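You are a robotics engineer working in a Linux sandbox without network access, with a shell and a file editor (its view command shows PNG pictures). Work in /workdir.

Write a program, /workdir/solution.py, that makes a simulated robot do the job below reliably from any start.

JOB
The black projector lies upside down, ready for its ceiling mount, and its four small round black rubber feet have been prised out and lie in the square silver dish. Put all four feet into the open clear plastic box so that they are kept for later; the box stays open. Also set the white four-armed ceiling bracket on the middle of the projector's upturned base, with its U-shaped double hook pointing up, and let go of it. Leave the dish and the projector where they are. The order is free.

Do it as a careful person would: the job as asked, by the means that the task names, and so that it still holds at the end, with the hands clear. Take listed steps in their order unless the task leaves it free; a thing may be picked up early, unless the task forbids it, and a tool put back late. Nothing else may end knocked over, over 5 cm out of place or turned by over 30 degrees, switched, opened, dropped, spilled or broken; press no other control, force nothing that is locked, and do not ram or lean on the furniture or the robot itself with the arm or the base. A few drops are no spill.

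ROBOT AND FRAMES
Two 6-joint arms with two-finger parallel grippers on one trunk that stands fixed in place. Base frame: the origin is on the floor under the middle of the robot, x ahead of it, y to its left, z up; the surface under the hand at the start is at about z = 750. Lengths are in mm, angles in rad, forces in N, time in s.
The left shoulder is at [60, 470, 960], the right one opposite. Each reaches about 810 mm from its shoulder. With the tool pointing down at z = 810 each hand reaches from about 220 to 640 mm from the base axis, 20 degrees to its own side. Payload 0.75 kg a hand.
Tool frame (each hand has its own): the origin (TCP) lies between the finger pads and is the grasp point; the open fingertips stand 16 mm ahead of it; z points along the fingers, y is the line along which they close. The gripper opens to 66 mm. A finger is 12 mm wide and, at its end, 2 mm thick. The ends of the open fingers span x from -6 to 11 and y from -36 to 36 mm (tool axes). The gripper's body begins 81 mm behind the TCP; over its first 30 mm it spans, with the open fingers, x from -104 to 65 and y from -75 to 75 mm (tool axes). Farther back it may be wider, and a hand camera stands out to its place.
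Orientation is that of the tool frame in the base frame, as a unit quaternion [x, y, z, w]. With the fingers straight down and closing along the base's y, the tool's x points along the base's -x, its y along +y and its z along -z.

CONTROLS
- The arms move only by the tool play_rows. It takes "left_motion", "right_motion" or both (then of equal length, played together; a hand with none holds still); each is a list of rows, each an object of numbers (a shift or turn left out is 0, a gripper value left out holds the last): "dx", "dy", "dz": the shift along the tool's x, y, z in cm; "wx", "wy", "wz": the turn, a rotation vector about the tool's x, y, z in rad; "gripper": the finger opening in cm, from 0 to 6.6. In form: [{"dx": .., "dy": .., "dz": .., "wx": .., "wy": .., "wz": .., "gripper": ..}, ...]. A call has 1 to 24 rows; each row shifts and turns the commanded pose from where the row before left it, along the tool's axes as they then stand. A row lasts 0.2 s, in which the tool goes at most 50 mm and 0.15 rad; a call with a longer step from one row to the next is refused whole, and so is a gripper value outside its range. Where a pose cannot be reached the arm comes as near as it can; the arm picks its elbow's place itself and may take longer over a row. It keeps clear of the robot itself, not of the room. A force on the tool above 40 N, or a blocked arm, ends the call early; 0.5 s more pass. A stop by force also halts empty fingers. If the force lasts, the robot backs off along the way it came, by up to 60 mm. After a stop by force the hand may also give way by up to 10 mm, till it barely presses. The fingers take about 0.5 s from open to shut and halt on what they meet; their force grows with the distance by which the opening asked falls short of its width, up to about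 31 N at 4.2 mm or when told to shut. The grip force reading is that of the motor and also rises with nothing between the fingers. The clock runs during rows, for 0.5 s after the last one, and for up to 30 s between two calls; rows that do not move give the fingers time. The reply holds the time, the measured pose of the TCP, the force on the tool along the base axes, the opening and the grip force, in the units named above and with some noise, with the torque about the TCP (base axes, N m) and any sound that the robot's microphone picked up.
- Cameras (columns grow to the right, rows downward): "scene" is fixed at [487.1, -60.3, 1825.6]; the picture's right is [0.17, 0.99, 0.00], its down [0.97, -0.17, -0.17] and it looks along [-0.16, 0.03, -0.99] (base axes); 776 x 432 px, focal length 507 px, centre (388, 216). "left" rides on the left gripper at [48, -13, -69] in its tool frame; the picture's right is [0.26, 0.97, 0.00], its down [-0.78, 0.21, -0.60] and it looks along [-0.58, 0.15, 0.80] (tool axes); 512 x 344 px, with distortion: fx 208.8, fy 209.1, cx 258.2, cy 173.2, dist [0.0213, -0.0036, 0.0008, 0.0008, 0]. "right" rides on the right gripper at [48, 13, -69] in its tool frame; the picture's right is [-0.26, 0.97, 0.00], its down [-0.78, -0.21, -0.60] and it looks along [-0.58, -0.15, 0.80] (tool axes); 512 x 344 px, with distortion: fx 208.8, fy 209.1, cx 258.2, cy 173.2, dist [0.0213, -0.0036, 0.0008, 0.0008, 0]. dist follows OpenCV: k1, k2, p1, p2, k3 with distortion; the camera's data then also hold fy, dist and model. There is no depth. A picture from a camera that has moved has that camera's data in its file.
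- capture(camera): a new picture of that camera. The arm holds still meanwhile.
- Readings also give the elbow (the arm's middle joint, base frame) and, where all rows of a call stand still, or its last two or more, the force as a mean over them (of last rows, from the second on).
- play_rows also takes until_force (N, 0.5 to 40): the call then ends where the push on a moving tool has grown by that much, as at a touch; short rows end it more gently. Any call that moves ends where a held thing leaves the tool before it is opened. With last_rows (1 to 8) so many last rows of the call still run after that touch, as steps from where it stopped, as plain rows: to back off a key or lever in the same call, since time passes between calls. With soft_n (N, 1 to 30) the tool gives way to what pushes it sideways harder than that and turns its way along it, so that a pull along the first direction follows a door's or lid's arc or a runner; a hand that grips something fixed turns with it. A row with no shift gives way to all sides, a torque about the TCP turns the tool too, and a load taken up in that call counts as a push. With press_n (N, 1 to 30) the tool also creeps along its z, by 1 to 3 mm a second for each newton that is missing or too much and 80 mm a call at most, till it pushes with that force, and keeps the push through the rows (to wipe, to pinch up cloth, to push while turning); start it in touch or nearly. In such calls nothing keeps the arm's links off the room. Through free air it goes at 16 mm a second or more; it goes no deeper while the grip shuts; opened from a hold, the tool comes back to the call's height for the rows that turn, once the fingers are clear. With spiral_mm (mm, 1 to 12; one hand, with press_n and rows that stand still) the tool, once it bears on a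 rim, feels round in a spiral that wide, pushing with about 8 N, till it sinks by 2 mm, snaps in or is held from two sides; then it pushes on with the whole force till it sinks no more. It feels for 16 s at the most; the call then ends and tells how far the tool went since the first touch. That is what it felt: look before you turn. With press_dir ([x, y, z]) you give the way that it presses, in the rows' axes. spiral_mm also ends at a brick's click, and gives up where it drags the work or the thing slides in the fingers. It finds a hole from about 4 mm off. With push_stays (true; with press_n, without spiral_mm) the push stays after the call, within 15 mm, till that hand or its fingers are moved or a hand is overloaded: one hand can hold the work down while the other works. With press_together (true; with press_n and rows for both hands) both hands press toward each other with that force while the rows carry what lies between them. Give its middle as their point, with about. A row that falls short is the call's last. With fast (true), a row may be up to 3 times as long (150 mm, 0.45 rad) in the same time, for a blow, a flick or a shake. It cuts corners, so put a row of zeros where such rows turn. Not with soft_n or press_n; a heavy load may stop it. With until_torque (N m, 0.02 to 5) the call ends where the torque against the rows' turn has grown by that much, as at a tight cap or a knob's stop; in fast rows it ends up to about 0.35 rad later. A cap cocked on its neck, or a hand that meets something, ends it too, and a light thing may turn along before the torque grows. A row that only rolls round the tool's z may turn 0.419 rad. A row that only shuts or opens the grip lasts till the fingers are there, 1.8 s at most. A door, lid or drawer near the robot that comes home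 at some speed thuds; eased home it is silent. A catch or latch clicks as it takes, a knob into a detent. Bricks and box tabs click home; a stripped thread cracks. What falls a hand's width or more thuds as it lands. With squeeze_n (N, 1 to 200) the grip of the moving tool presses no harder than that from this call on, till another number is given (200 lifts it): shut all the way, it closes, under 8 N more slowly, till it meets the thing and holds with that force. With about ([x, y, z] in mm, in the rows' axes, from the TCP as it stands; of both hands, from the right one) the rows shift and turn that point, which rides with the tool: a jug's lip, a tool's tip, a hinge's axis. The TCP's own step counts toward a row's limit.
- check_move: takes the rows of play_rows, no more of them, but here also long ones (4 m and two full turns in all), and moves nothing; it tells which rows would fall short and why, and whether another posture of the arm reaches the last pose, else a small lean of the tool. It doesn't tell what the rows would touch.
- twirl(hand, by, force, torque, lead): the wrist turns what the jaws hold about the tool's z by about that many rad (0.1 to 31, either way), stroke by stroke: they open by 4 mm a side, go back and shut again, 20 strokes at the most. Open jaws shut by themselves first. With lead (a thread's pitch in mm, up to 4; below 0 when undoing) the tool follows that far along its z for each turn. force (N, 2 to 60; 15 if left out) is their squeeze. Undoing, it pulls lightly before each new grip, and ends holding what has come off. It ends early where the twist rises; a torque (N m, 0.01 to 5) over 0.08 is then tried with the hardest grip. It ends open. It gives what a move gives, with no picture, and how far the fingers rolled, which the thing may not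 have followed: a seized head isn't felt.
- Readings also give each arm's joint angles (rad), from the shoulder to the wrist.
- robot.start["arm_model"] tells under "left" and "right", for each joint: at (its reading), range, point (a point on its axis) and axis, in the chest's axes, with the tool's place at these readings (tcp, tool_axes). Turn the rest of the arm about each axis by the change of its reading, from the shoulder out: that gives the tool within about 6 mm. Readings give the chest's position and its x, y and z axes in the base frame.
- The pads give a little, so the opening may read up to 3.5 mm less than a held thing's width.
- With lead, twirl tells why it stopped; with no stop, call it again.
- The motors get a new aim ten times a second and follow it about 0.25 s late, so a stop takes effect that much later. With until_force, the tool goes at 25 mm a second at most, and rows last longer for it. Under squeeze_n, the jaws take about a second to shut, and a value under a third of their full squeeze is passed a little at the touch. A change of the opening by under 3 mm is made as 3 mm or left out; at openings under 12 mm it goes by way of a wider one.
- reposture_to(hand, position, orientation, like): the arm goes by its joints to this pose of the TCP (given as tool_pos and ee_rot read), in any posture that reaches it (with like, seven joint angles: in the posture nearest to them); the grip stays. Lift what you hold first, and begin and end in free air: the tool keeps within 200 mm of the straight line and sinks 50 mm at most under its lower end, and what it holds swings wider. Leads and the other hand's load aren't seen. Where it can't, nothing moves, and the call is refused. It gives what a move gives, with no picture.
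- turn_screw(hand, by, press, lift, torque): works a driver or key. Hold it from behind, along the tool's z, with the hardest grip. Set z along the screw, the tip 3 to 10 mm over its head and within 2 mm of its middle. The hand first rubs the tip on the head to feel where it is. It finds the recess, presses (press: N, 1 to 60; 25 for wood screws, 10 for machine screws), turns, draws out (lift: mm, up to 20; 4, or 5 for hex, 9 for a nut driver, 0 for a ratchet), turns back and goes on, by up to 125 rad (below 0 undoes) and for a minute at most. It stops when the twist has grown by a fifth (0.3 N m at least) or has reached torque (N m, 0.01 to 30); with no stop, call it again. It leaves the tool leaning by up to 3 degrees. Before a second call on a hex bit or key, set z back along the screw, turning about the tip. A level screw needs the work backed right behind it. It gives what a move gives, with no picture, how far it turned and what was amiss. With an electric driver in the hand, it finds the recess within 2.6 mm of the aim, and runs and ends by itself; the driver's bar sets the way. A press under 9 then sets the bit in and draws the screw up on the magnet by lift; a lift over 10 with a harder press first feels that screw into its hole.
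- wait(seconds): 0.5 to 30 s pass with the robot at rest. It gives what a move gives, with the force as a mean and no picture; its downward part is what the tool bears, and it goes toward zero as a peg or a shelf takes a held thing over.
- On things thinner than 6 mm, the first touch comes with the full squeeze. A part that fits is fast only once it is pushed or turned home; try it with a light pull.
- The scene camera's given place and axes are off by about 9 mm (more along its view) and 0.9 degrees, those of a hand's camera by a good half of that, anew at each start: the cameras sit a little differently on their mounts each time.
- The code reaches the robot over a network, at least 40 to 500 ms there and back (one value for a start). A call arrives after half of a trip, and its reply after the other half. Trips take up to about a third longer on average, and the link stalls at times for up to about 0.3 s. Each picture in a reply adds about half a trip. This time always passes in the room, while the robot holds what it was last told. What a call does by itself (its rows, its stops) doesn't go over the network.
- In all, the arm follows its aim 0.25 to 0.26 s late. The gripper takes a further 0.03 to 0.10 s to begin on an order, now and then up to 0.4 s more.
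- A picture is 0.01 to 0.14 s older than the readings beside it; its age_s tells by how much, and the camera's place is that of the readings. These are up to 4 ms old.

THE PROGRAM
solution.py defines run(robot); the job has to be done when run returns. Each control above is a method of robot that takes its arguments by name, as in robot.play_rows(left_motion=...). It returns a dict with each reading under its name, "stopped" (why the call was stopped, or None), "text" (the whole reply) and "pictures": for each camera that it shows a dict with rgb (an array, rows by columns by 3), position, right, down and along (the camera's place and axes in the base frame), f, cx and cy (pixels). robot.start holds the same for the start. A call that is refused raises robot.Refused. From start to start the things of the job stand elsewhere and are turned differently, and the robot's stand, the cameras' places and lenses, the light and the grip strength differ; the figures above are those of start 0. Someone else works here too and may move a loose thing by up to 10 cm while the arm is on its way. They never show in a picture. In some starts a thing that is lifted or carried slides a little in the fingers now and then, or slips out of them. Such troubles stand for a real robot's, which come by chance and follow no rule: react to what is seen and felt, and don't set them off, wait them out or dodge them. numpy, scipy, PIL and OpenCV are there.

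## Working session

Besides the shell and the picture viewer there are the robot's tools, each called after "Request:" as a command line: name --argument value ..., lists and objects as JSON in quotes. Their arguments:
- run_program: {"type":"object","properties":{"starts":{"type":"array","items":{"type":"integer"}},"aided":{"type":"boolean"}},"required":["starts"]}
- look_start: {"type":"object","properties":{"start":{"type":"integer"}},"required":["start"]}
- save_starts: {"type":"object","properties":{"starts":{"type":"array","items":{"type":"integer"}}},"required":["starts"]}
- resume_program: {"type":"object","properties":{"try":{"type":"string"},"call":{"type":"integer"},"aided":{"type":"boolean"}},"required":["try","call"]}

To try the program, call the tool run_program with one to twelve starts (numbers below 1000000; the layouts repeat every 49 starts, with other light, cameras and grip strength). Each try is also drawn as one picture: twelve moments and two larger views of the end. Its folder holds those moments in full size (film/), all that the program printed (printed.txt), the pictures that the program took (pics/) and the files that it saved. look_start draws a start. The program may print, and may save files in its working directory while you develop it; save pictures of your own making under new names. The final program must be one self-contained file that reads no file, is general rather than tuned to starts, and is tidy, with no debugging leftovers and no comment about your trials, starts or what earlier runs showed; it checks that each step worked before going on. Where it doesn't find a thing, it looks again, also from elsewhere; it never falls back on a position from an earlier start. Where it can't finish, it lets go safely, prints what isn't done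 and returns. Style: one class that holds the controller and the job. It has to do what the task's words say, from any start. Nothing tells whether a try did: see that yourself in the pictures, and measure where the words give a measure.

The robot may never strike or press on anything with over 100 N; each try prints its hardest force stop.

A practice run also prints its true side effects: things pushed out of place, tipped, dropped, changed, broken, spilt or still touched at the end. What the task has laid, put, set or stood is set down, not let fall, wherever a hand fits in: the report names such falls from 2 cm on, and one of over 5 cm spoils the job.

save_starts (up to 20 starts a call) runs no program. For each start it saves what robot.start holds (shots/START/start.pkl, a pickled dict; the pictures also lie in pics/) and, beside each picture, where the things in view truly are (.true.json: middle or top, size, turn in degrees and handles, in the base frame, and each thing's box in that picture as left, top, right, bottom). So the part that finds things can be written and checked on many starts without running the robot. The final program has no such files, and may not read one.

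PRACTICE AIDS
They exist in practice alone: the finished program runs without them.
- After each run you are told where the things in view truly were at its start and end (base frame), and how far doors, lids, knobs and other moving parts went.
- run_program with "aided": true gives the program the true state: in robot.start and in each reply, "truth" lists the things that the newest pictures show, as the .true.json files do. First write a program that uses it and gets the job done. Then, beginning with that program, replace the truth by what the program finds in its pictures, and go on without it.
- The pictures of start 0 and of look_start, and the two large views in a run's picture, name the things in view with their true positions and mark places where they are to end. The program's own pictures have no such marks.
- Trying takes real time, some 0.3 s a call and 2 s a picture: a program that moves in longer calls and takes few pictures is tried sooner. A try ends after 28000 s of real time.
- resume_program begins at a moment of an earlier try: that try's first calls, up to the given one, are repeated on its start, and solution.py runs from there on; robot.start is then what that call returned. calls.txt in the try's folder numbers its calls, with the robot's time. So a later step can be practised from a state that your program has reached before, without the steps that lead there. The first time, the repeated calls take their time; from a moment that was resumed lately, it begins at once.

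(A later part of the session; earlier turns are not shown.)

```bash
cd /workdir && sed -n 190,290p runs/038_start53/trace.txt | cut -c1-210
```

```text
 95    move(R, <301.5 -7.2 770.6 y61.4 t12.5>) -> None err [1.0, 2.1, 3.4] rot 0.5 lag [[-4, -6, -1, 5, 2, -2], [0, 4, -2, 2, -2, -2]] g 21.9
 96    move(R, <301.5 -7.2 769.0 y61.4 t12.5>) -> None err [1.4, 2.5, 5.2] rot 0.5 lag [[-4, -6, -1, 5, 2, -2], [0, 4, -2, 2, -2, -2]] g 21.9
 97   move(R, <302.8 -4.9 782.2 y61.5 t12.9>) -> None err [0.4, 0.8, 2.7] rot 0.3 lag [[-4, -4, 0, 5, 2, -3], [0, 4, -2, 2, -3, -2]] g 21.9
 98 stow_foot() CUT stopped in row 5 (right hand): the held thing left the tool;
 98  inspect(R, dish, (-10, 0, 100), 60.3, 66.0) -> viewR
 98   move(R, <324.1 -6.4 861.5 y60.3 t0.0>) -> None err [1.4, 0.1, -3.6] rot 0.3 lag [[-2, -6, 4, 5, 2, 0], [1, -2, -1, 1, -5, -2]] g 65.7
100   match(viewR, dish, <329.1 2.3 750.0 y-3.7 t0.0>, 20, 10) -> fit(<325.3 4.3 750.7 y-4.6 t0.1> 0.92/0.92)
100   learn(viewR, dish) -> None now <327.7 3.4 750.0 y-4.3 t0.0> errs [0.2, -0.4, 0.2, -0.0, 0.2, 1.8]
100  feet_in(viewR, [327.7, 3.4, 750.0], 60) -> ([310.6, 22.3, 754.0], [306.6, -6.4, 754.0])
100  pick_foot(R, [306.6, -6.4, 754.0]) -> True
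100   move(R, <310.4 -7.5 792.4 y2.0 t5.0>) -> None err [-0.6, 2.6, 1.3] rot 0.3 lag [[-3, -6, 5, 4, 1, 0], [0, -2, 3, 0, -5, -2]] g 21.9
101   settle(R, <310.4 -7.5 792.4 y2.0 t5.0>, 4.0) -> None
102   match(viewR, dish, <327.7 3.4 750.0 y-4.3 t0.0>, 20, 10) -> fit(<325.6 5.4 750.4 y-4.0 t0.4> 0.52/0.52)
102   learn(viewR, dish) -> None now <325.5 4.7 750.0 y-4.2 t0.0> errs [0.2, -0.5, 0.3, 0.1, 0.3, 1.9]
102   feet_in(viewR, [304.3, -5.2, 754.0], 110) -> ([304.7, -4.6, 754.0], [308.6, 24.0, 754.0])
102   pinch(R, <308.5 -5.7 770.4 y2.0 t5.0>) -> None
102    settle(R, <308.5 -5.7 780.4 y2.0 t5.0>, 1.6) -> None
102     move(R, <308.5 -5.7 780.4 y2.0 t5.0>) -> None err [-0.9, 0.3, -0.5] rot 0.3 lag [[-3, -6, 4, 3, 5, -1], [-1, -1, 0, 0, -4, -5]] g 21.9
103    touch_down(R, <308.5 -5.7 770.4 y2.0 t5.0>, 0.5, 0.0) -> <308.5 -5.7 772.1 y2.0 t5.0>
103     move(R, <308.5 -5.7 770.9 y2.0 t5.0>) -> None err [0.2, 1.4, 3.7] rot 0.1 lag [[-3, -6, 4, 3, 5, -1], [-1, -1, 0, 0, -4, -5]] g 21.9
104     move(R, <308.5 -5.7 769.5 y2.0 t5.0>) -> None err [0.5, 1.2, 2.6] rot 0.2 lag [[-3, -6, 4, 3, 5, -1], [-1, -1, 0, 0, -4, -5]] g 21.9
105     move(R, <308.5 -5.7 768.0 y2.0 t5.0>) -> None err [0.7, 2.5, 5.2] rot 0.5 lag [[-3, -6, 4, 3, 5, -1], [-1, -1, 0, 0, -4, -5]] g 22.2
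106    move(R, <308.5 -5.7 773.1 y2.0 t5.0>) -> None err [0.7, 0.3, -0.8] rot 0.2 lag [[-3, -6, 4, 3, 5, -1], [-1, -1, 0, 0, -4, -5]] g 22.2
107    grip(R, 0) -> 8.7
108   peel(R, 2) -> True
108    move(R, <309.0 -6.9 807.2 y-17.9 t5.1>) -> None err [0.2, 1.1, 1.1] rot 0.2 lag [[-4, -5, 5, 4, 5, -1], [-1, -1, 0, 0, -3, -6]] g 8.7
110    match(viewR, dish, <325.5 4.7 750.0 y-4.2 t0.0>, 9, 5) -> fit(<326.3 13.0 749.9 y-6.7 t0.1> 0.57/0.57)
110    match(viewR, dish, <327.4 -1.5 785.7 y-24.3 t1.8>, 9, 5) -> fit(<320.0 -1.8 785.5 y-6.8 t0.1> 0.27/0.48)
110  put_foot(R) CUT stopped in row 5 (right hand): the held thing left the tool;
110   inspect(R, box, (-10, 0, 50), 72.9) CUT stopped in row 5 (right hand): the held thing left the tool;
110    move(R, <309.1 -5.9 857.3 y-18.0 t5.3>, <302.2 -235.6 860.0 y72.9 t0.0>, <302.2 -235.6 860.0 y72.9 t0.0>) CUT stopped in row 5 (right hand): the held thing left the tool;
111 free_hand(R) -> None
111  let_go(R) -> None
111   grip(R, 18.0) -> 18.0
112   move(R, <312.1 -42.8 933.8 y-3.5 t4.6>) -> None err [-1.2, -1.5, -0.2] rot 0.3 lag [[-4, -3, 2, 3, 5, -1], [-1, 0, -1, 0, -4, -4]] g 18.0
112    sync(R, [1.0, 0.8, 1.2, 0.0, 1.1, 1.0]) -> None
114 stow_foot() CUT stopped in row 7 (right hand): the held thing left the tool;
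114  inspect(R, dish, (-10, 0, 100), 60.8, 66.0) -> viewR
114   move(R, <320.6 -4.1 861.5 y60.8 t0.0>) -> None err [1.2, 0.5, 1.7] rot 0.1 lag [[-3, -4, 7, 3, 3, -1], [-1, -2, 1, 0, -8, -4]] g 65.7
116   match(viewR, dish, <325.5 4.7 750.0 y-4.2 t0.0>, 20, 10) -> fit(<328.5 10.8 749.8 y-7.0 t0.2> 0.92/0.92)
116   learn(viewR, dish) -> None now <327.3 8.8 750.0 y-6.1 t0.0> errs [0.2, -0.4, 0.1, 0.1, 0.7, 1.6]
116  feet_in(viewR, [327.3, 8.8, 750.0], 60) -> ([311.1, 27.7, 754.0], [336.8, 0.4, 754.0])
116  pick_foot(R, [336.8, 0.4, 754.0]) -> True
116   move(R, <336.5 -0.1 792.9 y59.5 t17.5>) -> None err [-1.0, -1.6, 0.9] rot 0.1 lag [[-3, -3, 6, 3, 5, 0], [-1, 2, -4, 0, -7, -3]] g 21.9
117   settle(R, <336.5 -0.1 792.9 y59.5 t17.5>, 4.0) -> None
118   match(viewR, dish, <327.3 8.8 750.0 y-6.1 t0.0>, 20, 10) -> fit(<327.4 9.8 748.6 y-6.5 t0.6> 0.58/0.58)
118   learn(viewR, dish) -> None now <327.7 10.5 750.0 y-6.5 t0.0> errs [0.2, -0.4, 0.1, 0.2, 0.5, 1.6]
118   feet_in(viewR, [337.2, 2.2, 754.0], 110) -> ([337.4, 1.8, 754.0], [311.4, 28.8, 754.0])
118   pinch(R, <337.1 1.2 770.9 y59.5 t17.5>) -> None
118    settle(R, <337.1 1.2 780.9 y59.5 t17.5>, 1.6) -> None
118     move(R, <337.1 1.2 780.9 y59.5 t17.5>) -> None err [0.5, -1.7, -1.6] rot 0.2 lag [[-3, -3, 5, 3, 5, 0], [0, 1, -5, -1, -7, -1]] g 21.9
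119     move(R, <337.1 1.2 780.9 y59.5 t17.5>) -> None err [1.1, -0.3, 0.4] rot 0.2 lag [[-2, -3, 5, 1, 5, 1], [2, 1, -5, -1, -7, 3]] g 21.9
120    touch_down(R, <337.1 1.2 770.9 y59.5 t17.5>, 0.5, 0.0) -> <337.1 1.2 773.5 y59.5 t17.5>
120     move(R, <337.1 1.2 771.4 y59.5 t17.5>) -> None err [-0.3, 0.9, 2.2] rot 0.1 lag [[-2, -3, 5, 1, 5, 1], [2, 1, -5, -1, -7, 3]] g 21.9
121     move(R, <337.1 1.2 769.9 y59.5 t17.5>) -> None err [1.5, 1.3, 3.6] rot 0.5 lag [[-2, -3, 5, 1, 5, 1], [2, 1, -5, -1, -7, 3]] g 21.9
122    move(R, <337.1 1.2 774.5 y59.5 t17.5>) -> None err [1.2, -0.7, 0.5] rot 0.3 lag [[-2, -3, 5, 1, 5, 1], [2, 1, -5, -1, -7, 3]] g 21.9
123    move(R, <337.1 1.2 773.7 y59.5 t17.5>) -> None err [-1.6, 0.1, -0.9] rot 0.2 lag [[-2, -3, 5, 1, 5, 1], [2, 1, -5, -1, -7, 3]] g 21.9
124    grip(R, 0) -> 9.0
125   peel(R, 2) -> True
125    move(R, <336.7 0.3 807.7 y39.3 t17.3>) -> None err [1.2, -0.6, 0.2] rot 0.5 lag [[-1, -2, 5, 2, 5, 0], [2, 1, -5, 0, -7, -1]] g 9.0
127    match(viewR, dish, <327.7 10.5 750.0 y-6.5 t0.0>, 9, 5) -> fit(<327.2 10.5 749.6 y-6.5 t0.1> 0.51/0.54)
127    match(viewR, dish, <331.8 12.5 786.3 y-26.1 t6.0>, 9, 5) -> fit(<327.5 8.6 787.1 y-19.8 t0.2> 0.02/0.43)
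127  put_foot(R) CUT stopped in row 7 (right hand): the held thing left the tool;
127   inspect(R, box, (-10, 0, 50), 73.0) -> viewR
127    move(R, <302.7 -234.9 860.0 y73.0 t0.0>) -> None err [1.4, 1.0, -0.7] rot 0.2 lag [[0, -5, 5, 0, 6, 2], [2, 1, -2, 0, -6, -1]] g 9.0
129    match(viewR, box, <305.6 -225.3 750.0 y-17.0 t0.0>, 20, 10) -> fit(<305.6 -226.2 749.7 y-16.9 t0.2> 0.60/0.60)
129    learn(viewR, box) -> None now <305.7 -225.8 750.0 y-16.9 t0.0> errs [0.2, -0.4, 0.1, 0.2, 0.5, 1.6]
129   settle(R, <314.6 -224.3 845.3 y73.1 t0.0>, 3.0) -> None
129    move(R, <314.6 -224.3 845.3 y73.1 t0.0>) -> None err [-1.2, -1.5, 0.2] rot 0.3 lag [[0, -5, 4, 1, 3, 2], [2, 2, -3, 0, -6, -1]] g 9.0
130   lower(R, <314.6 -224.3 775.3 y73.1 t0.0>) CUT stopped in row 7 (right hand): the held thing left the tool;
130    move(R, <314.6 -224.3 822.1 y73.1 t0.0>) -> None err [0.7, 0.4, 0.9] rot 0.2 lag [[0, -5, 4, 1, 3, 2], [2, 2, -3, 0, -6, -1]] g 9.0
131    move(R, <314.6 -224.3 798.7 y73.1 t0.0>) -> None err [1.6, 1.3, 0.5] rot 0.1 lag [[0, -5, 4, 1, 3, 2], [2, 2, -3, 0, -6, -1]] g 9.0
132    move(R, <314.6 -224.3 775.3 y73.1 t0.0>) CUT stopped in row 7 (right hand): the held thing left the tool;
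133 free_hand(R) -> None
133  let_go(R) -> None
133   grip(R, 18.0) -> 18.0
134   move(R, <315.6 -222.0 850.6 y73.3 t0.1>) -> None err [-0.5, -0.5, -0.9] rot 0.2 lag [[0, -5, 2, 0, 4, 4], [3, 2, -3, -1, -5, 1]] g 18.0
134    sync(R, [0.8, 0.6, 1.9, -0.0, 0.6, -0.5]) -> None
136 stow_foot() -> False
136  inspect(R, dish, (-10, 0, 100), 60.9, 66.0) -> viewR
136   move(R, <322.8 2.1 861.5 y60.9 t0.0>) -> None err [1.4, -1.0, 0.5] rot 0.3 lag [[1, -5, 2, 2, 4, 4], [3, 3, -3, -1, -5, 2]] g 65.7
138   match(viewR, dish, <327.6 10.8 750.0 y-6.5 t0.0>, 20, 10) -> fit(<328.2 10.6 750.4 y-6.6 t0.2> 0.94/0.94)
138   learn(viewR, dish) -> None now <327.9 10.8 750.0 y-6.5 t0.0> errs [0.2, -0.4, 0.0, 0.3, 0.5, 1.6]
138  feet_in(viewR, [327.9, 10.8, 750.0], 60) -> ([311.2, 29.3, 754.0])
138  pick_foot(R, [311.2, 29.3, 754.0]) -> False
138   move(R, <309.9 26.7 792.7 y63.3 t25.0>) -> None err [-1.4, 1.6, -2.5] rot 0.3 lag [[0, -6, 3, 1, 3, 5], [2, -2, 0, -4, -5, 3]] g 22.2
139   settle(R, <309.9 26.7 792.7 y63.3 t25.0>, 4.0) -> None
140   match(viewR, dish, <327.9 10.8 750.0 y-6.5 t0.0>, 20, 10) -> fit(<328.3 10.9 749.6 y-6.5 t0.2> 0.55/0.58)
140   learn(viewR, dish) -> None now <328.1 11.0 750.0 y-6.5 t0.0> errs [0.2, -0.4, 0.1, 0.3, 0.5, 1.7]
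140   feet_in(viewR, [311.4, 29.4, 754.0], 110) -> ([312.0, 29.8, 754.0])
140   settle(R, <300.8 32.2 782.7 y63.3 t25.0>, 1.2) -> None
140    move(R, <300.8 32.2 782.7 y63.3 t25.0>) -> None err [-0.8, 0.5, 1.9] rot 0.1 lag [[0, -5, 3, 0, 1, 5], [2, 0, 0, -4, -6, 4]] g 22.2
141    move(R, <300.8 32.2 782.7 y63.3 t25.0>) -> None err [0.5, -0.8, -0.7] rot 0.6 lag [[0, -5, 3, 2, 0, 3], [2, 0, 1, -4, -6, -2]] g 22.2
142   touch_down(R, <300.8 32.2 775.7 y63.3 t25.0>, 1, 0.0) -> <300.8 32.2 777.5 y63.3 t25.0>
142    move(R, <300.8 32.2 776.7 y63.3 t25.0>) -> None err [1.0, 1.9, 5.1] rot 0.6 lag [[0, -5, 3, 2, 0, 3], [2, 0, 1, -4, -6, -2]] g 22.2
143    move(R, <300.8 32.2 775.0 y63.3 t25.0>) -> None err [1.7, 1.1, 3.2] rot 0.5 lag [[0, -5, 3, 2, 0, 3], [2, 0, 1, -4, -6, -2]] g 22.2
144    move(R, <300.8 32.2 773.3 y63.3 t25.0>) -> None err [1.7, 1.7, 4.2] rot 0.7 lag [[0, -5, 3, 2, 0, 3], [2, 0, 1, -4, -6, -2]] g 22.2
145   move(R, <302.5 33.7 785.5 y63.1 t25.6>) -> None err [-0.2, 0.0, 1.1] rot 0.2 lag [[0, -4, 3, 2, -1, 5], [2, 0, 1, -5, -8, -1]] g 22.2
146 stow_foot() -> False
146  inspect(R, dish, (-10, 0, 100), 60.9, 66.0) -> viewR
146   move(R, <323.2 2.2 861.5 y60.9 t0.0>) -> None err [0.2, -0.7, -3.8] rot 0.4 lag [[0, -5, 3, 2, 1, 5], [2, -3, 0, -2, -8, -1]] g 66.0
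```

```bash
cd /workdir && cat src.py | sed -n 1,620p
```

```text
"""Puts four rubber feet into the clear box and sets the ceiling bracket on the upturned projector.

Lengths are in mm, poses are 4 x 4 matrices in the base frame, yaws and leans are in degrees.
"""
from contextlib import suppress
from types import SimpleNamespace

import cv2
import numpy as np
from scipy.ndimage import map_coordinates
from scipy.spatial import cKDTree
from scipy.spatial.transform import Rotation

TABLE = 750.0
MIDDLE = np.array([450, 0, TABLE])
FEET = 4

# The arms. Joints: waist, shoulder, elbow, forearm roll, wrist bend, wrist roll.
SIDES = {"right": -1, "left": 1}
UPPER_ARM, FOREARM, HAND, CRANK = 305.8, 300.0, 199.7, 0.196
LIMITS = np.array([[-2.0, -1.6, 0.42, -2.6, 0.1, -2.95], [2.0, 2.0, 2.75, 2.6, 2.17, 2.95]])
# How far a command has to lead a joint that turns backward or forward, and what each mm of reach adds to that,
# without and with the bracket in the hand.
LAG = np.array([[-2, 0, -8, -3, -6, -2], [2, 4, 3, 3, 5, 4]]) / 1e3
LAG_PER_REACH = np.array([[[0, -86, -10, 0, 0, 0], [0, -15, -9, 0, 0, 0]],
                          [[0, -118, -14, 0, 0, 0], [0, -28, -13, 0, 0, 0]]]) / 1e6
STRENGTH = 1115.0  # the greatest lever at which a shoulder lifts the bracket
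TRUNK_FRONT, TRUNK_TOP = 165.0, 920.0
WIDE, NARROW = 66.0, 22.0
TIP = np.array([4.45, 0, 16.3])

# The things, each in a frame under its middle.
FLOORS = {"dish": 4.0, "box": 3.0}
BOX_SPOTS = ((24, -3), (-24, 3), (8, 4), (-8, -4))
ARM_ROOTS = np.array([[41.6, 40.0], [44.5, -39.6], [-41.6, -39.4], [-44.8, 40.0]])
ARM_HOLES = np.array([[113.0, 61.4], [129.8, -62.0], [-124.5, -65.4], [-130.0, 62.0]])
HOOK_GRIP, HOOK_YAW, HOOK_WIDTH = (0, 0, 52), 113.8, 38.0
SEAT = (1, 11, 112)
STICKERS = ((5, 83, 13, 13, 6.5), (92.5, 102, 13, 13, 6.5), (3, 50.5, 45, 13, 3), (-7, -73.5, 22, 15, 7.5))
# Rounded blocks: x, y, length, width, corner radius, height.
BLOCKS = {"dish": ((0, 0, 90, 90, 13, 12),),
          "box": ((0, 0, 162, 90, 24, 61),),
          "bracket": ((0, 0, 142, 142, 71, 28), (0, 0, 50, 50, 25, 80)),
          "projector": ((4, 2, 308, 280, 30, 98), (2, 14, 270, 210, 20, 116), (82, -108, 96, 116, 8, 120))}
TALL = ("box", "bracket", "projector")


def frame(position=(0, 0, 0), turn=(0, 0, 0)):
    """Poses from positions and rotation vectors."""
    position, turn = np.broadcast_arrays(np.asarray(position, float), np.asarray(turn, float))
    pose = np.tile(np.eye(4), position.shape[:-1] + (1, 1))
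    pose[..., :3, :3] = Rotation.from_rotvec(turn.reshape(-1, 3).copy()).as_matrix().reshape(turn.shape + (3,))
    pose[..., :3, 3] = position
    return pose


def level(position, yaw):
    return frame(position, np.multiply.outer(np.radians(yaw), [0, 0, 1]))


def raised(pose, height):
    return frame((0, 0, height)) @ pose


def change(start, end):
    """Shift and rotation vector from one pose to another, in the axes of the first."""
    step = np.linalg.inv(start) @ end
    return np.r_[step[:3, 3], Rotation.from_matrix(step[:3, :3]).as_rotvec()]


def apply(pose, points):
    moved = np.asarray(points, float) @ np.swapaxes(pose[..., :3, :3], -1, -2)
    return moved + (pose[:3, 3] if pose.ndim == 2 else pose[..., None, :3, 3])


def yaw_of(pose):
    return np.degrees(np.arctan2(pose[1, 0] - pose[0, 1], pose[0, 0] + pose[1, 1]))


def wrap(angle, period=360):
    return (angle + period / 2) % period - period / 2


def unit(vectors):
    return vectors / (np.linalg.norm(vectors, axis=-1, keepdims=True) + 1e-9)


def combinations(*choices):
    return [axis.ravel() for axis in np.meshgrid(*choices, indexing="ij")]


DOWN = frame(turn=(0, np.pi, 0))
SPOKES = level((0, 0, 0), np.arange(0, 360, 15))[:, :3, 0]


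class ProjectorJob:
    """The arm controller, the picture reading and the job itself."""

    def __init__(self, robot):
        self.robot = robot
        self.reading = robot.start
        self.models = self.build_models()
        self.arms = [self.build_arm(name) for name in SIDES]
        self.things = {}
        self.scene = None
        self.feet_in_box = 0
        self.feet_seen = []
        self.tried_spots = []
        self.seated = False
        # A Kalman filter holds the joints' offsets, the scene camera's error and the things' places.
        self.errors = np.zeros((3, 6))
        joints = np.radians([1.3, 1.0, 1.3, 3.5, 2.2, 3.5])
        self.doubt = np.diag(np.r_[joints, joints, 7, 7, 14, np.radians([0.7] * 3), np.zeros(3 * len(BLOCKS))] ** 2)

    # ------------------------------------------------------------------ kinematics

    def build_arm(self, name):
        shoulder = np.add(self.reading["arm_model"][name]["point"][1], self.reading["chest position"])
        arm = SimpleNamespace(name=name, index=list(SIDES).index(name), side=SIDES[name], shoulder=shoulder,
                              command=None, parked=False, extra_lag=np.zeros((2, 2, 6)), caution=6.0,
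                              mount_share=0.0, taken_at=None)
        picture = self.reading["pictures"][name]
        arm.given_mount = arm.mount = np.linalg.inv(self.forward(arm, self.joints(arm))) @ self.given_pose(picture)
        arm.brightest = np.float32(picture["rgb"]).max(-1)
        return arm

    def joints(self, arm):
        angles = np.delete(self.reading[arm.name + "_joint angles"], 2)
        return angles * [-arm.side, 1, 1, -arm.side, 1, -arm.side] + [0, CRANK, -CRANK, 0, 0, 0]

    def tool(self, arm):
        """Where the hand truly is, as far as the pictures have shown."""
        return self.forward(arm, self.joints(arm) + self.errors[arm.index])

    def opening(self, arm):
        return self.reading[arm.name + "_grip_width"]

    @staticmethod
    def forward(arm, joints):
        pose = frame(arm.shoulder)
        for angle, axis, length in zip(joints.T, (2, 1, 1, 2, 1, 2), (0, UPPER_ARM, FOREARM, 0, HAND, 0)):
            pose = pose @ frame(turn=np.multiply.outer(angle, np.eye(3)[axis])) @ frame((0, 0, length))
        return pose

    @staticmethod
    def inverse(arm, poses, bent=False):
        """Joint angles with the elbow up; a pose that is too far is drawn in, the more so for a well bent elbow."""
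        x, y, z = (poses[..., :3, 3] - HAND * poses[..., :3, 2] - arm.shoulder).T
        stretch = (x * x + y * y + z * z - UPPER_ARM ** 2 - FOREARM ** 2) / (2 * UPPER_ARM * FOREARM)
        waist, elbow = np.arctan2(y, x), np.arccos(np.clip(stretch, -1, 0.76 if bent else 0.9))
        shoulder = np.arctan2(np.hypot(x, y), z) - np.arctan2(np.sin(elbow), UPPER_ARM / FOREARM + np.cos(elbow))
        undo = frame(turn=np.multiply.outer(shoulder + elbow, [0, -1, 0])) @ level((0, 0, 0), -np.degrees(waist))
        wrist = undo @ poses
        return np.stack([waist, shoulder, elbow, np.arctan2(wrist[..., 1, 2], wrist[..., 0, 2]),
                         np.arccos(np.clip(wrist[..., 2, 2], -1, 1)),
                         np.arctan2(wrist[..., 2, 1], -wrist[..., 2, 0])], -1)

    def strain(self, arm, poses):
        """0 for a pose that the arm takes with ease, more near its limits, infinite beyond them."""
        waist, _, elbow, forearm, bend, roll = self.inverse(arm, poses).T
        x, _, z = apply(poses, self.hand_points(NARROW)).T
        room = np.array([(elbow - 0.46) / 0.3, (2.65 - elbow) / 0.2, (bend - 0.25) / 0.3, (2.1 - bend) / 0.2,
                         (2.4 - abs(forearm)) / 0.8, (2.8 - abs(roll)) / 0.8, (1.8 - abs(waist)) / 0.2,
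                         np.maximum(x - TRUNK_FRONT, z - TRUNK_TOP).min(0) / 25])
        return self.shortfall(room).sum(0)

    @staticmethod
    def shortfall(room):
        return np.where(room < 0, np.inf, np.clip(1 - room, 0, 1) ** 2)

    @staticmethod
    def hand_pose(point, yaw, lean=0.0, toward=None, grip=TIP):
        """The pose that brings the tool's point `grip` to `point`, fingers down but leaning toward a heading."""
        heading = np.radians(yaw if toward is None else toward)
        axis = np.stack([np.sin(heading), -np.cos(heading), 0 * heading], -1)
        leaning = frame(point, axis * np.radians(lean)[..., None])
        return leaning @ level((0, 0, 0), yaw) @ DOWN @ frame(-np.asarray(grip))

    @staticmethod
    def heading(arm, point):
        return np.degrees(np.arctan2(point[1] - arm.shoulder[1], point[0] - arm.shoulder[0]))

    @staticmethod
    def reach(arm, poses):
        return np.linalg.norm(poses[..., :2, 3] - arm.shoulder[:2], axis=-1)

    def lever(self, arm, poses):
        """A measure of the torque on the shoulder with the bracket in the hand."""
        elbow = UPPER_ARM * np.sin(self.inverse(arm, poses)[..., 1])
        return 0.17 * elbow + 0.78 * self.reach(arm, poses @ frame((0, 0, -HAND))) + self.reach(arm, poses)

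    def lifting_strain(self, arm, poses):
        """A stretched arm is too weak for the bracket, and the friction in its joints reads as a great force."""
        weakness = self.shortfall((STRENGTH - self.lever(arm, poses)) / 120)
        stretch = self.shortfall((self.inverse(arm, raised(poses, 120))[..., 2] - 0.66) / 0.36)
        return arm.caution * (weakness + stretch / 3)

    def path(self, arm, start, end, count=40):
        """Poses between two; the hand keeps its lean while the wrist, or a load's middle, goes round the shoulder."""
        ends, pivot = [], np.array([0, 0, -0.4 * HAND if self.holds_bracket(arm) else -HAND])
        for pose in (start, end):
            point, yaw = apply(pose, pivot), yaw_of(pose @ DOWN)
            heading = self.heading(arm, point)
            ends.append([heading, np.hypot(*(point - arm.shoulder)[:2]), point[2] - arm.shoulder[2],
                         wrap(yaw - heading), *change(level(point, yaw), pose @ DOWN)[3:]])
        steps = np.linspace(*ends, count)
        return (level(arm.shoulder, steps[:, 0]) @ level(steps[:, [1, 1, 2]] * [1, 0, 1], steps[:, 3])
                @ frame(turn=steps[:, 4:]) @ DOWN @ frame(-pivot))

    # ------------------------------------------------------------------ motion

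    def sync(self, arm, joints):
        """Commands the arm to joint angles near its own, so that the pose on which the rows build is known."""
        arm.command = np.clip(joints, *LIMITS)
        pose = self.forward(arm, arm.command)
        with suppress(self.robot.Refused):
            self.reading = self.robot.reposture_to(
                hand=arm.name, position=pose[:3, 3].tolist(), like=list(self.reading[arm.name + "_joint angles"]),
                orientation=Rotation.from_matrix(pose[:3, :3]).as_quat().tolist())
            if not self.reading["stopped"]:
                return
        arm.command = self.joints(arm)

    def play(self, arm, rows):
        """Plays rows; raises InterruptedError if they are cut short."""
        arm.parked = False
        for first in range(0, len(rows), 24):
            try:
                self.reading = self.robot.play_rows(**{arm.name + "_motion": rows[first:first + 24]})
                trouble = self.reading["stopped"] or next((key for key in self.reading if "out of reach" in key), None)
            except self.robot.Refused as refusal:
                trouble = repr(refusal)
            if trouble:
                arm.command = None
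                raise InterruptedError(trouble)

    def rows_along(self, arm, commands, speed):
        """Rows that lead evenly through a series of joint commands; a heavily loaded shoulder turns slowly."""
        poses = self.forward(arm, commands)
        steps = np.array([change(a, b) for a, b in zip(poses, poses[1:])])
        shares = np.maximum(np.linalg.norm(steps[:, :3], axis=1), 330 * np.linalg.norm(steps[:, 3:], axis=1)) / speed
        if self.holds_bracket(arm):
            shoulder_speed = np.interp(self.lever(arm, poses[1:]), (880, 1000), (0.06, 0.012))
            shares = np.maximum(shares, np.abs(np.diff(commands[:, 1])) / shoulder_speed)
        along = np.r_[0, np.cumsum(shares + 1e-6)]
        stops = np.linspace(0, along[-1], int(along[-1]) + 2)
        poses = self.forward(arm, np.stack([np.interp(stops, along, joint) for joint in commands.T], 1))
        return [dict(zip(("dx", "dy", "dz", "wx", "wy", "wz"), (change(a, b) / [10, 10, 10, 1, 1, 1]).tolist()))
                for a, b in zip(poses, poses[1:])]

    def move(self, arm, *goals, speed=36.0, opening=None, free=True):
        """Moves through the goals. Each joint is led by the lag of its friction, which is refined in free air."""
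        if arm.command is None:
            self.sync(arm, self.joints(arm))
        poses = np.vstack([self.path(arm, a, b) for a, b in zip((self.tool(arm),) + goals, goals)])
        loaded = int(self.holds_bracket(arm))
        angles = np.clip(np.unwrap(self.inverse(arm, poses, loaded), axis=0) - self.errors[arm.index], *LIMITS)
        forward, commands = np.full(6, 0.5), [arm.command]
        for before, after, reach in zip(angles, angles[1:], self.reach(arm, poses)):
            lag = LAG + LAG_PER_REACH[loaded] * reach + arm.extra_lag[loaded]
            forward = np.clip(forward + (after - before) / 0.003, 0, 1)
            commands.append(after + lag[0] * (1 - forward) + lag[1] * forward)
        arm.command = angles[-1] + lag.mean(0)
        rows = self.rows_along(arm, np.array(commands), speed) + [{"dx": 0.0}] * 2
        rows += self.rows_along(arm, np.array([commands[-1], arm.command]), 36.0)
        if opening is not None:
            rows[0]["gripper"] = opening / 10
        self.play(arm, rows)
        if free:
            self.refine_lag(arm, angles[-1] - self.joints(arm), forward, loaded)

    @staticmethod
    def refine_lag(arm, short, forward, loaded):
        """Learns from how far the joints fell short. More than friction explains means that the command is lost."""
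        extra = arm.extra_lag[loaded]
        if not loaded and np.abs(short + extra).max() > 0.04:
            arm.command, arm.extra_lag = None, np.zeros_like(arm.extra_lag)
        else:
            gain = 0.15 + 0.35 * np.array([1 - forward, forward])
            arm.extra_lag[loaded] = np.clip(extra + gain * np.clip(short, -0.02, 0.02), -0.04, 0.04)

    def settle(self, arm, goal, within):
        """Repeats a short move till the hand is at the goal; raises InterruptedError if it does not get near."""
        for _ in range(5):
            if self.miss(arm, goal) < within:
                return
            self.move(arm, goal, speed=15.0)
        if self.miss(arm, goal) > 3 * within:
            raise InterruptedError("the hand does not get to its place")

    def miss(self, arm, goal):
        reachable = self.forward(arm, self.inverse(arm, goal, self.holds_bracket(arm)))
        step = change(reachable @ frame(TIP), self.tool(arm) @ frame(TIP))
        return np.linalg.norm(np.r_[goal[:3, :3] @ step[:3] * [1, 1, 0.4], 50 * step[3:]])

    def travel(self, arm, goal, opening=None):
        """Goes to the goal over whatever stands between."""
        self.move(arm, *self.overpass(arm, goal, self.hand_points(WIDE), BLOCKS), goal, opening=opening)

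    def lift(self, arm, height):
        self.move(arm, raised(self.tool(arm), height), speed=20.0)
< truncated lines 302-368 >
...t = (self.tool(arm) @ self.carried(arm))[2, 3] - TABLE
                    self.touch_down(arm, raised(self.tool(arm), -height), height - 5, 0.016)
                self.let_go(arm)
                return

    def attempt(self, step, *args):
        """Does a step and gives its result; where a motion is cut short, frees the hands and gives None."""
        try:
            return step(*args)
        except InterruptedError as trouble:
            print(f"{step.__name__} was cut short: {trouble}")
            for arm in self.arms:
                if not arm.parked:
                    self.free_hand(arm)
            return None

    # ------------------------------------------------------------------ room to move

    def outside(self, name, points, block=0):
        """How far the points lie outside a block of a thing, seen from above."""
        if name not in self.things:
            return np.full(np.shape(points)[:-1], np.inf)
        x, y, length, width, radius, _ = BLOCKS[name][block]
        local = apply(np.linalg.inv(self.things[name]), points)[..., :2]
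        over = np.abs(local - [x, y]) - [length / 2 - radius, width / 2 - radius]
        return np.linalg.norm(np.maximum(over, 0), axis=-1) + np.minimum(over.max(-1), 0) - radius

    def blocks(self, names):
        """The name, number and top of each block of the named things."""
        return [(name, k, self.things[name][2, 3] + block[5])
                for name in names if name in self.things for k, block in enumerate(BLOCKS[name])]

    def within(self, name, point):
        return self.outside(name, point) < 0

    def gap(self, points, names):
        """The distance of the points from the named things."""
        gaps = [np.maximum(self.outside(name, points, k), points[..., 2] - top) for name, k, top in self.blocks(names)]
        return np.min(gaps + [np.full(points.shape[:-1], np.inf)], 0)

    def overpass(self, arm, goal, points, names):
        """The hand's pose and its goal, both raised so that points that ride with it pass over the named things."""
        poses = self.path(arm, self.tool(arm), goal)
        swept = apply(poses, points)
        tops = [np.where(self.outside(name, swept, k) < 30, top, TABLE) for name, k, top in self.blocks(names)]
        height = (np.max(tops, 0, initial=TABLE + 25) + 30 + poses[:, 2:3, 3] - swept[..., 2]).max()
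        return [raised(pose, max(0, height - pose[2, 3])) for pose in (poses[0], goal)]

    @staticmethod
    def hand_points(opening):
        """Points round the gripper, its camera and its fingers; the last one lies between the fingertips."""
        rings = [((-20, 20), opening / 2 + 28, -40), ((-8, 14), opening / 2 + 11, -5), ((65,), 35, -56),
                 ((-104, -70), 30, -81), ((-35, 35), 75, -81), ((65,), 35, -111), ((-35, 35), 75, -111),
                 ((-40, 40), 40, -160)]
        return [(x, side * y, z) for xs, y, z in rings for x in xs for side in (-1, 0, 1)] + [TIP]

    def crowding(self, poses, opening, names):
        """0 where the hand has room beside the named things, more as it nears them, infinite where it hits."""
        return self.shortfall((self.gap(apply(poses, self.hand_points(opening)[:-1]), names).min(-1) - 3) / 20)

    def best_pose(self, arm, poses, cost, opening, names):
        """The cheapest pose that the arm can take without hitting the named things, or None."""
        cost = cost + self.strain(arm, poses) + 2 * self.crowding(poses, opening, names)
        return poses[cost.argmin()] if np.isfinite(cost.min()) else None

    # ------------------------------------------------------------------ pictures

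    @staticmethod
    def given_pose(picture):
        u, _, v = np.linalg.svd(np.array([picture["right"], picture["down"], picture["along"]], float).T)
        pose = frame(picture["position"])
        pose[:3, :3] = u @ v
        return pose

    def look(self, arm=None):
        """A new picture from a hand's camera, or from the scene camera."""
        camera = arm.name if arm else "scene"
        picture = self.robot.capture(camera=camera)["pictures"][camera]
        red, green, blue = cv2.split(cv2.GaussianBlur(np.asarray(picture["rgb"], np.float32), (0, 0), 0.6))
        view = SimpleNamespace(
            arm=arm, index=arm.index if arm else 2, given=self.given_pose(picture),
            focal=np.array([picture["f"], picture.get("fy", picture["f"])]), centre=(picture["cx"], picture["cy"]),
            dist=picture.get("dist", np.zeros(5)), light=np.maximum(red, blue), pale=green - 0.45 * red,
            redness=(red - green) / (red + 20), clear=np.ones(red.shape, np.uint8))
        if arm:
            view.joints = self.inverse(arm, view.given @ np.linalg.inv(arm.given_mount))
            if self.opening(arm) > WIDE - 1 and arm.mount_share < 0.85:
                self.find_mount(view)
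            self.hide_fingers(view)
        view.clear[cv2.dilate(np.uint8(blue > 1.3 * red + 25), np.ones((9, 9))) > 0] = 0
        view.pose = self.camera_pose(view, self.errors[view.index])
        if not arm:
            self.hide_arms(view)
        return view

    def camera_pose(self, view, error):
        if view.arm:
            return self.forward(view.arm, view.joints + error) @ view.arm.mount
        return view.given @ frame(error[:3], error[3:])

    @staticmethod
    def project(view, points):
        local = (points - view.pose[:3, 3]) @ view.pose[:3, :3]
        x, y = (local[..., axis] / np.maximum(local[..., 2], 1.0) for axis in (0, 1))
        k1, k2, p1, p2 = view.dist[:4]
        r = np.minimum(x * x + y * y, 4)
        gain = 1 + k1 * r + k2 * r * r + np.clip(2 * p1 * y + 2 * p2 * x, -0.1, 0.1)
        return np.stack([x * gain + p2 * r, y * gain + p1 * r], -1) * view.focal + view.centre

    @staticmethod
    def sample(image, pixels, mode="nearest"):
        return map_coordinates(image, [pixels[..., 1], pixels[..., 0]], np.float32, order=1, mode=mode)

    @staticmethod
    def cast(view, points, height):
        """Where the camera's rays through the points meet a level plane."""
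        eye = view.pose[:3, 3]
        return eye + (points - eye) * (height - eye[2]) / (points - eye)[..., 2:]

    @staticmethod
    def ground(centre, half, step):
        x, y = step * np.mgrid[-half:half + 1, -half:half + 1]
        return np.stack([x, y, 0 * x], -1) + centre

    def overhead(self, view, image, ground):
        """The image laid onto a level grid of points, and where it is seen."""
        pixels = self.project(view, ground)
        return self.sample(image, pixels), self.sample(view.clear, pixels, "constant") > 0.99

    def edges_in(self, view, pose, points, tangents):
        """The pixels of edge points, and the outward direction at each."""
        pixels = self.project(view, apply(pose, points))
        return pixels, unit(self.project(view, apply(pose, points + 0.2 * tangents)) - pixels)[:, ::-1] * [-1, 1]

    def fit_edges(self, view, image, points, tangents, pose, spread, bloom=0.0):
        """Moves edges, bright inside, onto those of the image, as far as the covariance `spread` lets them."""
        def moved(by):
            return pose @ frame(by[:3], by[3:])

        shift, stiffness = np.zeros(6), np.linalg.inv(spread)
        for window in (10, 7, 5, 3, 2, 2) if view.arm else (4, 3, 2, 2):
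            pixels, across = self.edges_in(view, moved(shift), points, tangents)
            offsets = np.arange(-window, window + 0.01, 0.2)
            line = pixels[:, None] + offsets[:, None] * across[:, None]
            clear = self.sample(view.clear, line, "constant") > 0.99
            drop = (self.sample(image, line - across[:, None]) - self.sample(image, line + across[:, None])) * clear
            found = pixels + across * offsets[(drop * (1 - 0.4 * (offsets / window) ** 2)).argmax(1), None]
            seen = clear[:, len(offsets) // 2]
            strong = seen & (drop.max(1) > 7)
            for _ in range(3):
                now, *near = (self.project(view, apply(moved(shift + 1e-4 * e), points)) for e in np.eye(7, 6, -1))
                miss = ((found - now) * across).sum(1) - bloom
                slope = ((near - now) * across).sum(-1) * 1e4
                weighted = slope * strong / (miss ** 2 + (window / 3) ** 2) / 4
                shift += np.linalg.solve(weighted @ slope.T + stiffness, weighted @ miss - stiffness @ shift)
        fall = [self.sample(image, found - 1.5 * e) - self.sample(image, found + 1.5 * e) for e in np.eye(2)]
        matched = strong & (np.abs(miss) < 1.3) & ((unit(np.stack(fall, 1)) * across).sum(1) > 0.9)
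        return SimpleNamespace(pose=moved(shift), seen=seen.mean(), matched=matched.mean(),
                               noise=np.linalg.inv(weighted @ slope.T + 1e-3 * stiffness))

    def find_mount(self, view):
        """Finds how the camera sits on the hand from the open fingers, which stay dark while the background changes."""
        arm, points, tangents = view.arm, [], []
        image = arm.brightest = np.maximum(arm.brightest, view.light)
        outline = (((-0.63, 0), (-0.358, 0.097, -1), np.linspace(2, 45, 16), 1),
                   ((9.57, 0), (-0.358, 0.097, -1), np.linspace(25, 45, 6), 1),
                   ((9.46, 1), (0.19, 0.462, -1), np.linspace(14, 45, 12), -1),
                   ((9.53, 0), (0.358, 0, -1), (1, 2, 3), -1),
                   ((TIP[0], 0), (1, 0, 0), np.linspace(-3.5, 3.5, 10), -1))
        for side in (-1, 1):
            for (x, y), way, stops, sense in outline:
                way = np.multiply(way, [1, side, 1])
                points += [[x, side * (self.opening(arm) / 2 + y), TIP[2]] + stop * way for stop in stops]
                tangents += [side * sense * way] * len(stops)
        view.pose = arm.given_mount
        eye = view.pose[:3, 3]
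        points, tangents = np.array(points), np.array(tangents)
        across = self.edges_in(view, frame(), points, tangents)[1]
        shifts = np.mgrid[-15:16, -15:16, -30:31:1.5].reshape(3, -1).T @ view.pose[:3, :3].T
        pixels = self.project(view, points + shifts[:, None])
        rise = self.sample(image, pixels + 2.5 * across) - self.sample(image, pixels - 2.5 * across)
        start = frame(eye + shifts[np.clip(rise, -10, 25).sum(1).argmax()])
        fit = self.fit_edges(view, -image, points - eye, tangents, start, np.diag([4.0] * 3 + [0.005] * 3) ** 2)
        if fit.matched > max(arm.mount_share, 0.65):
            arm.mount, arm.mount_share = frame(eye) @ np.linalg.inv(fit.pose) @ arm.given_mount, fit.matched

    def hide_fingers(self, view):
        view.pose = view.arm.mount
        inner = self.opening(view.arm) / 2
        cuts = [[(x, inner + y, TIP[2] - back) for x in (-0.7 - 0.36 * back, 9.6 + 0.2 * back) for y in (0, thick)]
                for back, thick in ((0, 2), (15, 8), (30, 15), (45, 23), (55, 45), (65, 60), (75, 60))]
        for side in (-1, 1):
            for near, far in zip(cuts, cuts[1:]):
                corners = self.project(view, np.multiply(near + far, [1, side, 1]))
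                cv2.fillConvexPoly(view.clear, cv2.convexHull(np.int32(corners.round())), 0)
        view.clear = cv2.erode(view.clear, np.ones((7, 7)))

    def hide_arms(self, view):
        for arm in self.arms:
            if not arm.parked:
                links = [self.reading[arm.name + "_elbow"], *apply(self.tool(arm), [(0, 0, -HAND), (0, 0, -80)])]
                cv2.polylines(view.clear, [np.int32(self.project(view, np.array(links)))], False, 0, 56)

    # ------------------------------------------------------------------ finding things

    @staticmethod
    def outline(length, width, radius, pose, wall=0.0, spacing=5.0):
        """Edge points of a rounded rectangle: place, outward normal and the depth of the wall below."""
        angles = np.linspace(0, np.pi / 2, 12) + np.pi / 2 * np.arange(4)[:, None]
        corners = np.array([[1, 1], [-1, 1], [-1, -1], [1, -1]]) * [length / 2 - radius, width / 2 - radius]
        normals = np.stack([np.cos(angles), np.sin(angles)], -1)
        ring = np.concatenate([corners[:, None] + radius * normals, normals], -1).reshape(-1, 4)
        ring = np.vstack([ring, ring[:1]])
        along = np.r_[0, np.cumsum(np.linalg.norm(np.diff(ring[:, :2], axis=0), axis=1))]
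        stops = np.linspace(0, along[-1], int(along[-1] / spacing), endpoint=False)
        x, y, nx, ny = (np.interp(stops, along, column) for column in ring.T)
        return np.c_[apply(pose, np.c_[x, y, 0 * x]), np.c_[nx, ny, 0 * x] @ pose[:3, :3].T, wall + 0 * x]

    def build_models(self):
        """For each thing its edges, their height, its symmetry, and how much it counts to be paler and to be less red
        than the table."""
        disc, arms = self.outline(142, 142, 71, frame((0, 0, 26)), 2), []
        for root, hole in zip(ARM_ROOTS, ARM_HOLES):
            way = unit(hole - root)
            end = level((*hole, 0), np.degrees(np.arctan2(way[1], way[0])))
            pad = self.outline(63, 21, 10.5, end @ frame((-20, 0, 2)), 2, 4)
            bar = self.outline(120, 21, 1, end @ frame((-60, 0, 22)), 1)
            arms += [pad[(pad[:, :2] - hole) @ way > -16],
                     bar[((bar[:, :2] - hole) @ way < -30) & (np.hypot(*bar[:, :2].T) > 76)]]
            disc = disc[np.linalg.norm(disc[:, :2] - root - 12 * way, axis=1) > 17]
        stickers = [self.outline(*size, frame((x, y, 116)), spacing=2.5) for x, y, *size in STICKERS]
        body = self.outline(304, 276, 30, frame((4, 2, 86)), 55, 10)
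        body = body[(body[:, 1] > -120) | (np.abs(body[:, 0] - 82) > 55)]
        table = {"dish": (self.outline(90, 90, 13, frame((0, 0, 11.5)), spacing=4), 11.5, 90, 0, 150),
                 "box": (self.outline(162, 90, 24, frame((0, 0, 60))), 60, 180, 1, 100),
                 "bracket": (np.vstack([disc] + arms), 24, 360, 1, 0),
                 "projector": (np.vstack([body] + stickers), 116, 360, 1, 150)}
        return {name: SimpleNamespace(edges=edges, top=top, period=period, pale=pale, grey=grey)
                for name, (edges, top, period, pale, grey) in table.items()}

    @staticmethod
    def silhouette(view, model, pose):
        """The model's edge points as this camera sees them: a wall that faces it shows its lower edge."""
        points, normals = model.edges[:, :3].copy(), model.edges[:, 3:6]
        eye = apply(np.linalg.inv(pose), view.pose[:3, 3])
        points[:, 2] -= model.edges[:, 6] * (((eye - points) * normals).sum(1) > 0)
        return points, normals

    def search(self, view, image, model, guess, reach, swing):
        """The level pose near the guess at which the model's edges agree best with those of the image."""
        step, centre = 3.0, guess[:3, 3] + [0, 0, model.top]
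        size, span = int(1.3 * np.hypot(*model.edges[:, :2].T).max() / step), int(reach / step)
        flat, seen = self.overhead(view, image, self.ground(centre, size + span, step))
```

```bash
cd /workdir && cat dev/rec.py; cat dev/t_end.py | head -50; grep -n "learn(view., box)" runs/038_start53/trace.txt | cut -c1-150
```

```text
import sys; sys.path.insert(0,'/workdir')
import pickle,cv2,numpy as np,glob
np.set_printoptions(precision=1,suppress=True,linewidth=200)
def load(run):
    L=pickle.load(open(glob.glob(f'/workdir/runs/{run}/rec.pkl')[0],'rb'))
    return L
def unpack(o):
    o=dict(o); o['pictures']={c:dict(p,rgb=cv2.imdecode(p['rgb'],1)) for c,p in o['pictures'].items()}; return o
class Replay:
    class Refused(Exception): pass
    def __init__(s,L): s.L=L; s.i=0; s.start=unpack(L[0][2])
    def __getattr__(s,n):
        def f(**k):
            s.i+=1; assert s.L[s.i][0]==n,(s.i,n,s.L[s.i][0]); return unpack(s.L[s.i][2])
        return f
import sys; sys.path.insert(0,'/workdir/dev')
from t_pick import *
for run in sys.argv[1:]:
    L=load(run); last={}; first={}
    for f,k,o in L:
        for t in things(o): last[t['name']]=t; first.setdefault(t['name'],t)
    b,p=last['ceiling bracket'],last['projector']; a=np.radians(p['yaw']); d=np.subtract(b['centre'],p['centre'])
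    print(run,'seat (%.0f %.0f) z%d yaw %.0f tilt %d'%(d[0]*np.cos(a)+d[1]*np.sin(a),-d[0]*np.sin(a)+d[1]*np.cos(a),b['centre'][2],(b['yaw']+44.2-p['yaw']+90)%360-90,b['tilt']),
      ' '.join('%s %.0f/%.0f'%(n[-4:],np.linalg.norm(np.subtract(last[n]['centre'],first[n]['centre'])),last[n]['yaw']-first[n]['yaw']) for n in ('screw dish','food box','projector')),'stops',[i for i,x in enumerate(L) if x[2].get('stopped')])
10:  6   learn(viewS, box) -> None now <295.5 -243.8 750.0 y-16.8 t0.0> errs [-0.0, -0.2, -3.5, 0.2, 0.3, -0.1]
98: 46    learn(viewR, box) -> None now <304.8 -226.4 750.0 y-17.1 t0.0> errs [0.3, -0.5, 0.3, 0.3, 0.4, 1.8]
159: 78    learn(viewR, box) -> None now <304.4 -226.1 750.0 y-17.2 t0.0> errs [0.3, -0.5, 0.3, 0.4, 0.5, 2.0]
256:129    learn(viewR, box) -> None now <305.7 -225.8 750.0 y-16.9 t0.0> errs [0.2, -0.4, 0.1, 0.2, 0.5, 1.6]
317:160    learn(viewR, box) -> None now <316.3 -206.2 750.0 y-15.9 t0.0> errs [0.2, -0.4, -0.0, 0.2, 0.5, 1.8]
342:172    learn(viewR, box) -> None now <316.5 -206.0 750.0 y-15.8 t0.0> errs [0.2, -0.3, -0.0, 0.1, 0.5, 1.7]
```

```bash
cd /workdir && sed -n 298,372p src.py
```

```text
        self.move(arm, *self.overpass(arm, goal, self.hand_points(WIDE), BLOCKS), goal, opening=opening)

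    def lift(self, arm, height):
        self.move(arm, raised(self.tool(arm), height), speed=20.0)

    def height_over(self, arm, goal):
        return self.tool(arm)[2, 3] - goal[2, 3]

    def lower(self, arm, goal):
        """Goes down to the goal in stages; raises InterruptedError if something is in the way."""
        height = self.height_over(arm, goal)
        for above in np.linspace(height, 0, 2 + int(abs(height) / 25))[1:]:
            self.move(arm, raised(goal, above), speed=10.0, free=False)
            if self.height_over(arm, goal) > above + 8 or self.miss(arm, raised(goal, above)) > 9:
                raise InterruptedError("something is in the way below the hand")

    def touch_down(self, arm, goal, start, give):
        """Steps down from `start` above the goal and on past it, till the shoulder is held back by `give` rad.

        Gives the goal at the least height that the hand reached.
        """
        give *= self.reach(arm, goal)
        lowest = self.height_over(arm, goal)
        for above in np.arange(start, -8 - give, -0.5 * give):
            if lowest > above:
                self.move(arm, raised(goal, above), speed=10.0, free=False)
                lowest = min(lowest, self.height_over(arm, goal))
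            if above < min(start, lowest - give):
                break
        return raised(goal, lowest)

    def grip(self, arm, opening):
        self.play(arm, [{"gripper": opening / 10}, {"dx": 0.0}])
        return self.opening(arm)

    def park(self, arm):
        if not arm.parked:
            rest = self.hand_pose(arm.shoulder + [200, 140 * arm.side, 90], 20 * arm.side)
            start = self.tool(arm)
            self.move(arm, raised(start, max(0, TABLE + 190 - start[2, 3])), rest)
            arm.parked = True

    def holds_foot(self, arm):
        return arm.taken_at is not None and 1.5 < self.opening(arm) < 13

    def holds_bracket(self, arm):
        return arm.taken_at is not None and 28 < self.opening(arm) < 50

    def carried(self, arm, name="bracket"):
        """The pose in the tool frame of a thing that has come along since the grip."""
        return np.linalg.inv(arm.taken_at) @ self.things[name]

    def let_go(self, arm):
        arm.taken_at = None
        self.grip(arm, WIDE if self.opening(arm) > NARROW + 3 else NARROW - 4)
        self.lift(arm, 75)

    def free_hand(self, arm):
        """Puts what the hand holds back where it was taken, or else straight down, lets go and draws the hand up."""
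        with suppress(InterruptedError):
            if arm.taken_at is not None and np.linalg.norm((self.tool(arm) - arm.taken_at)[:2, 3]) > 25:
                if self.holds_bracket(arm):
                    self.carry_over(arm, arm.taken_at)
                elif self.holds_foot(arm):
                    self.travel(arm, raised(arm.taken_at, 25))
            if self.holds_foot(arm):
                self.lower(arm, raised(arm.taken_at, 2))
        for _ in range(3):
            with suppress(InterruptedError):
                if self.holds_bracket(arm):
                    height = (self.tool(arm) @ self.carried(arm))[2, 3] - TABLE
                    self.touch_down(arm, raised(self.tool(arm), -height), height - 5, 0.016)
                self.let_go(arm)
                return
```

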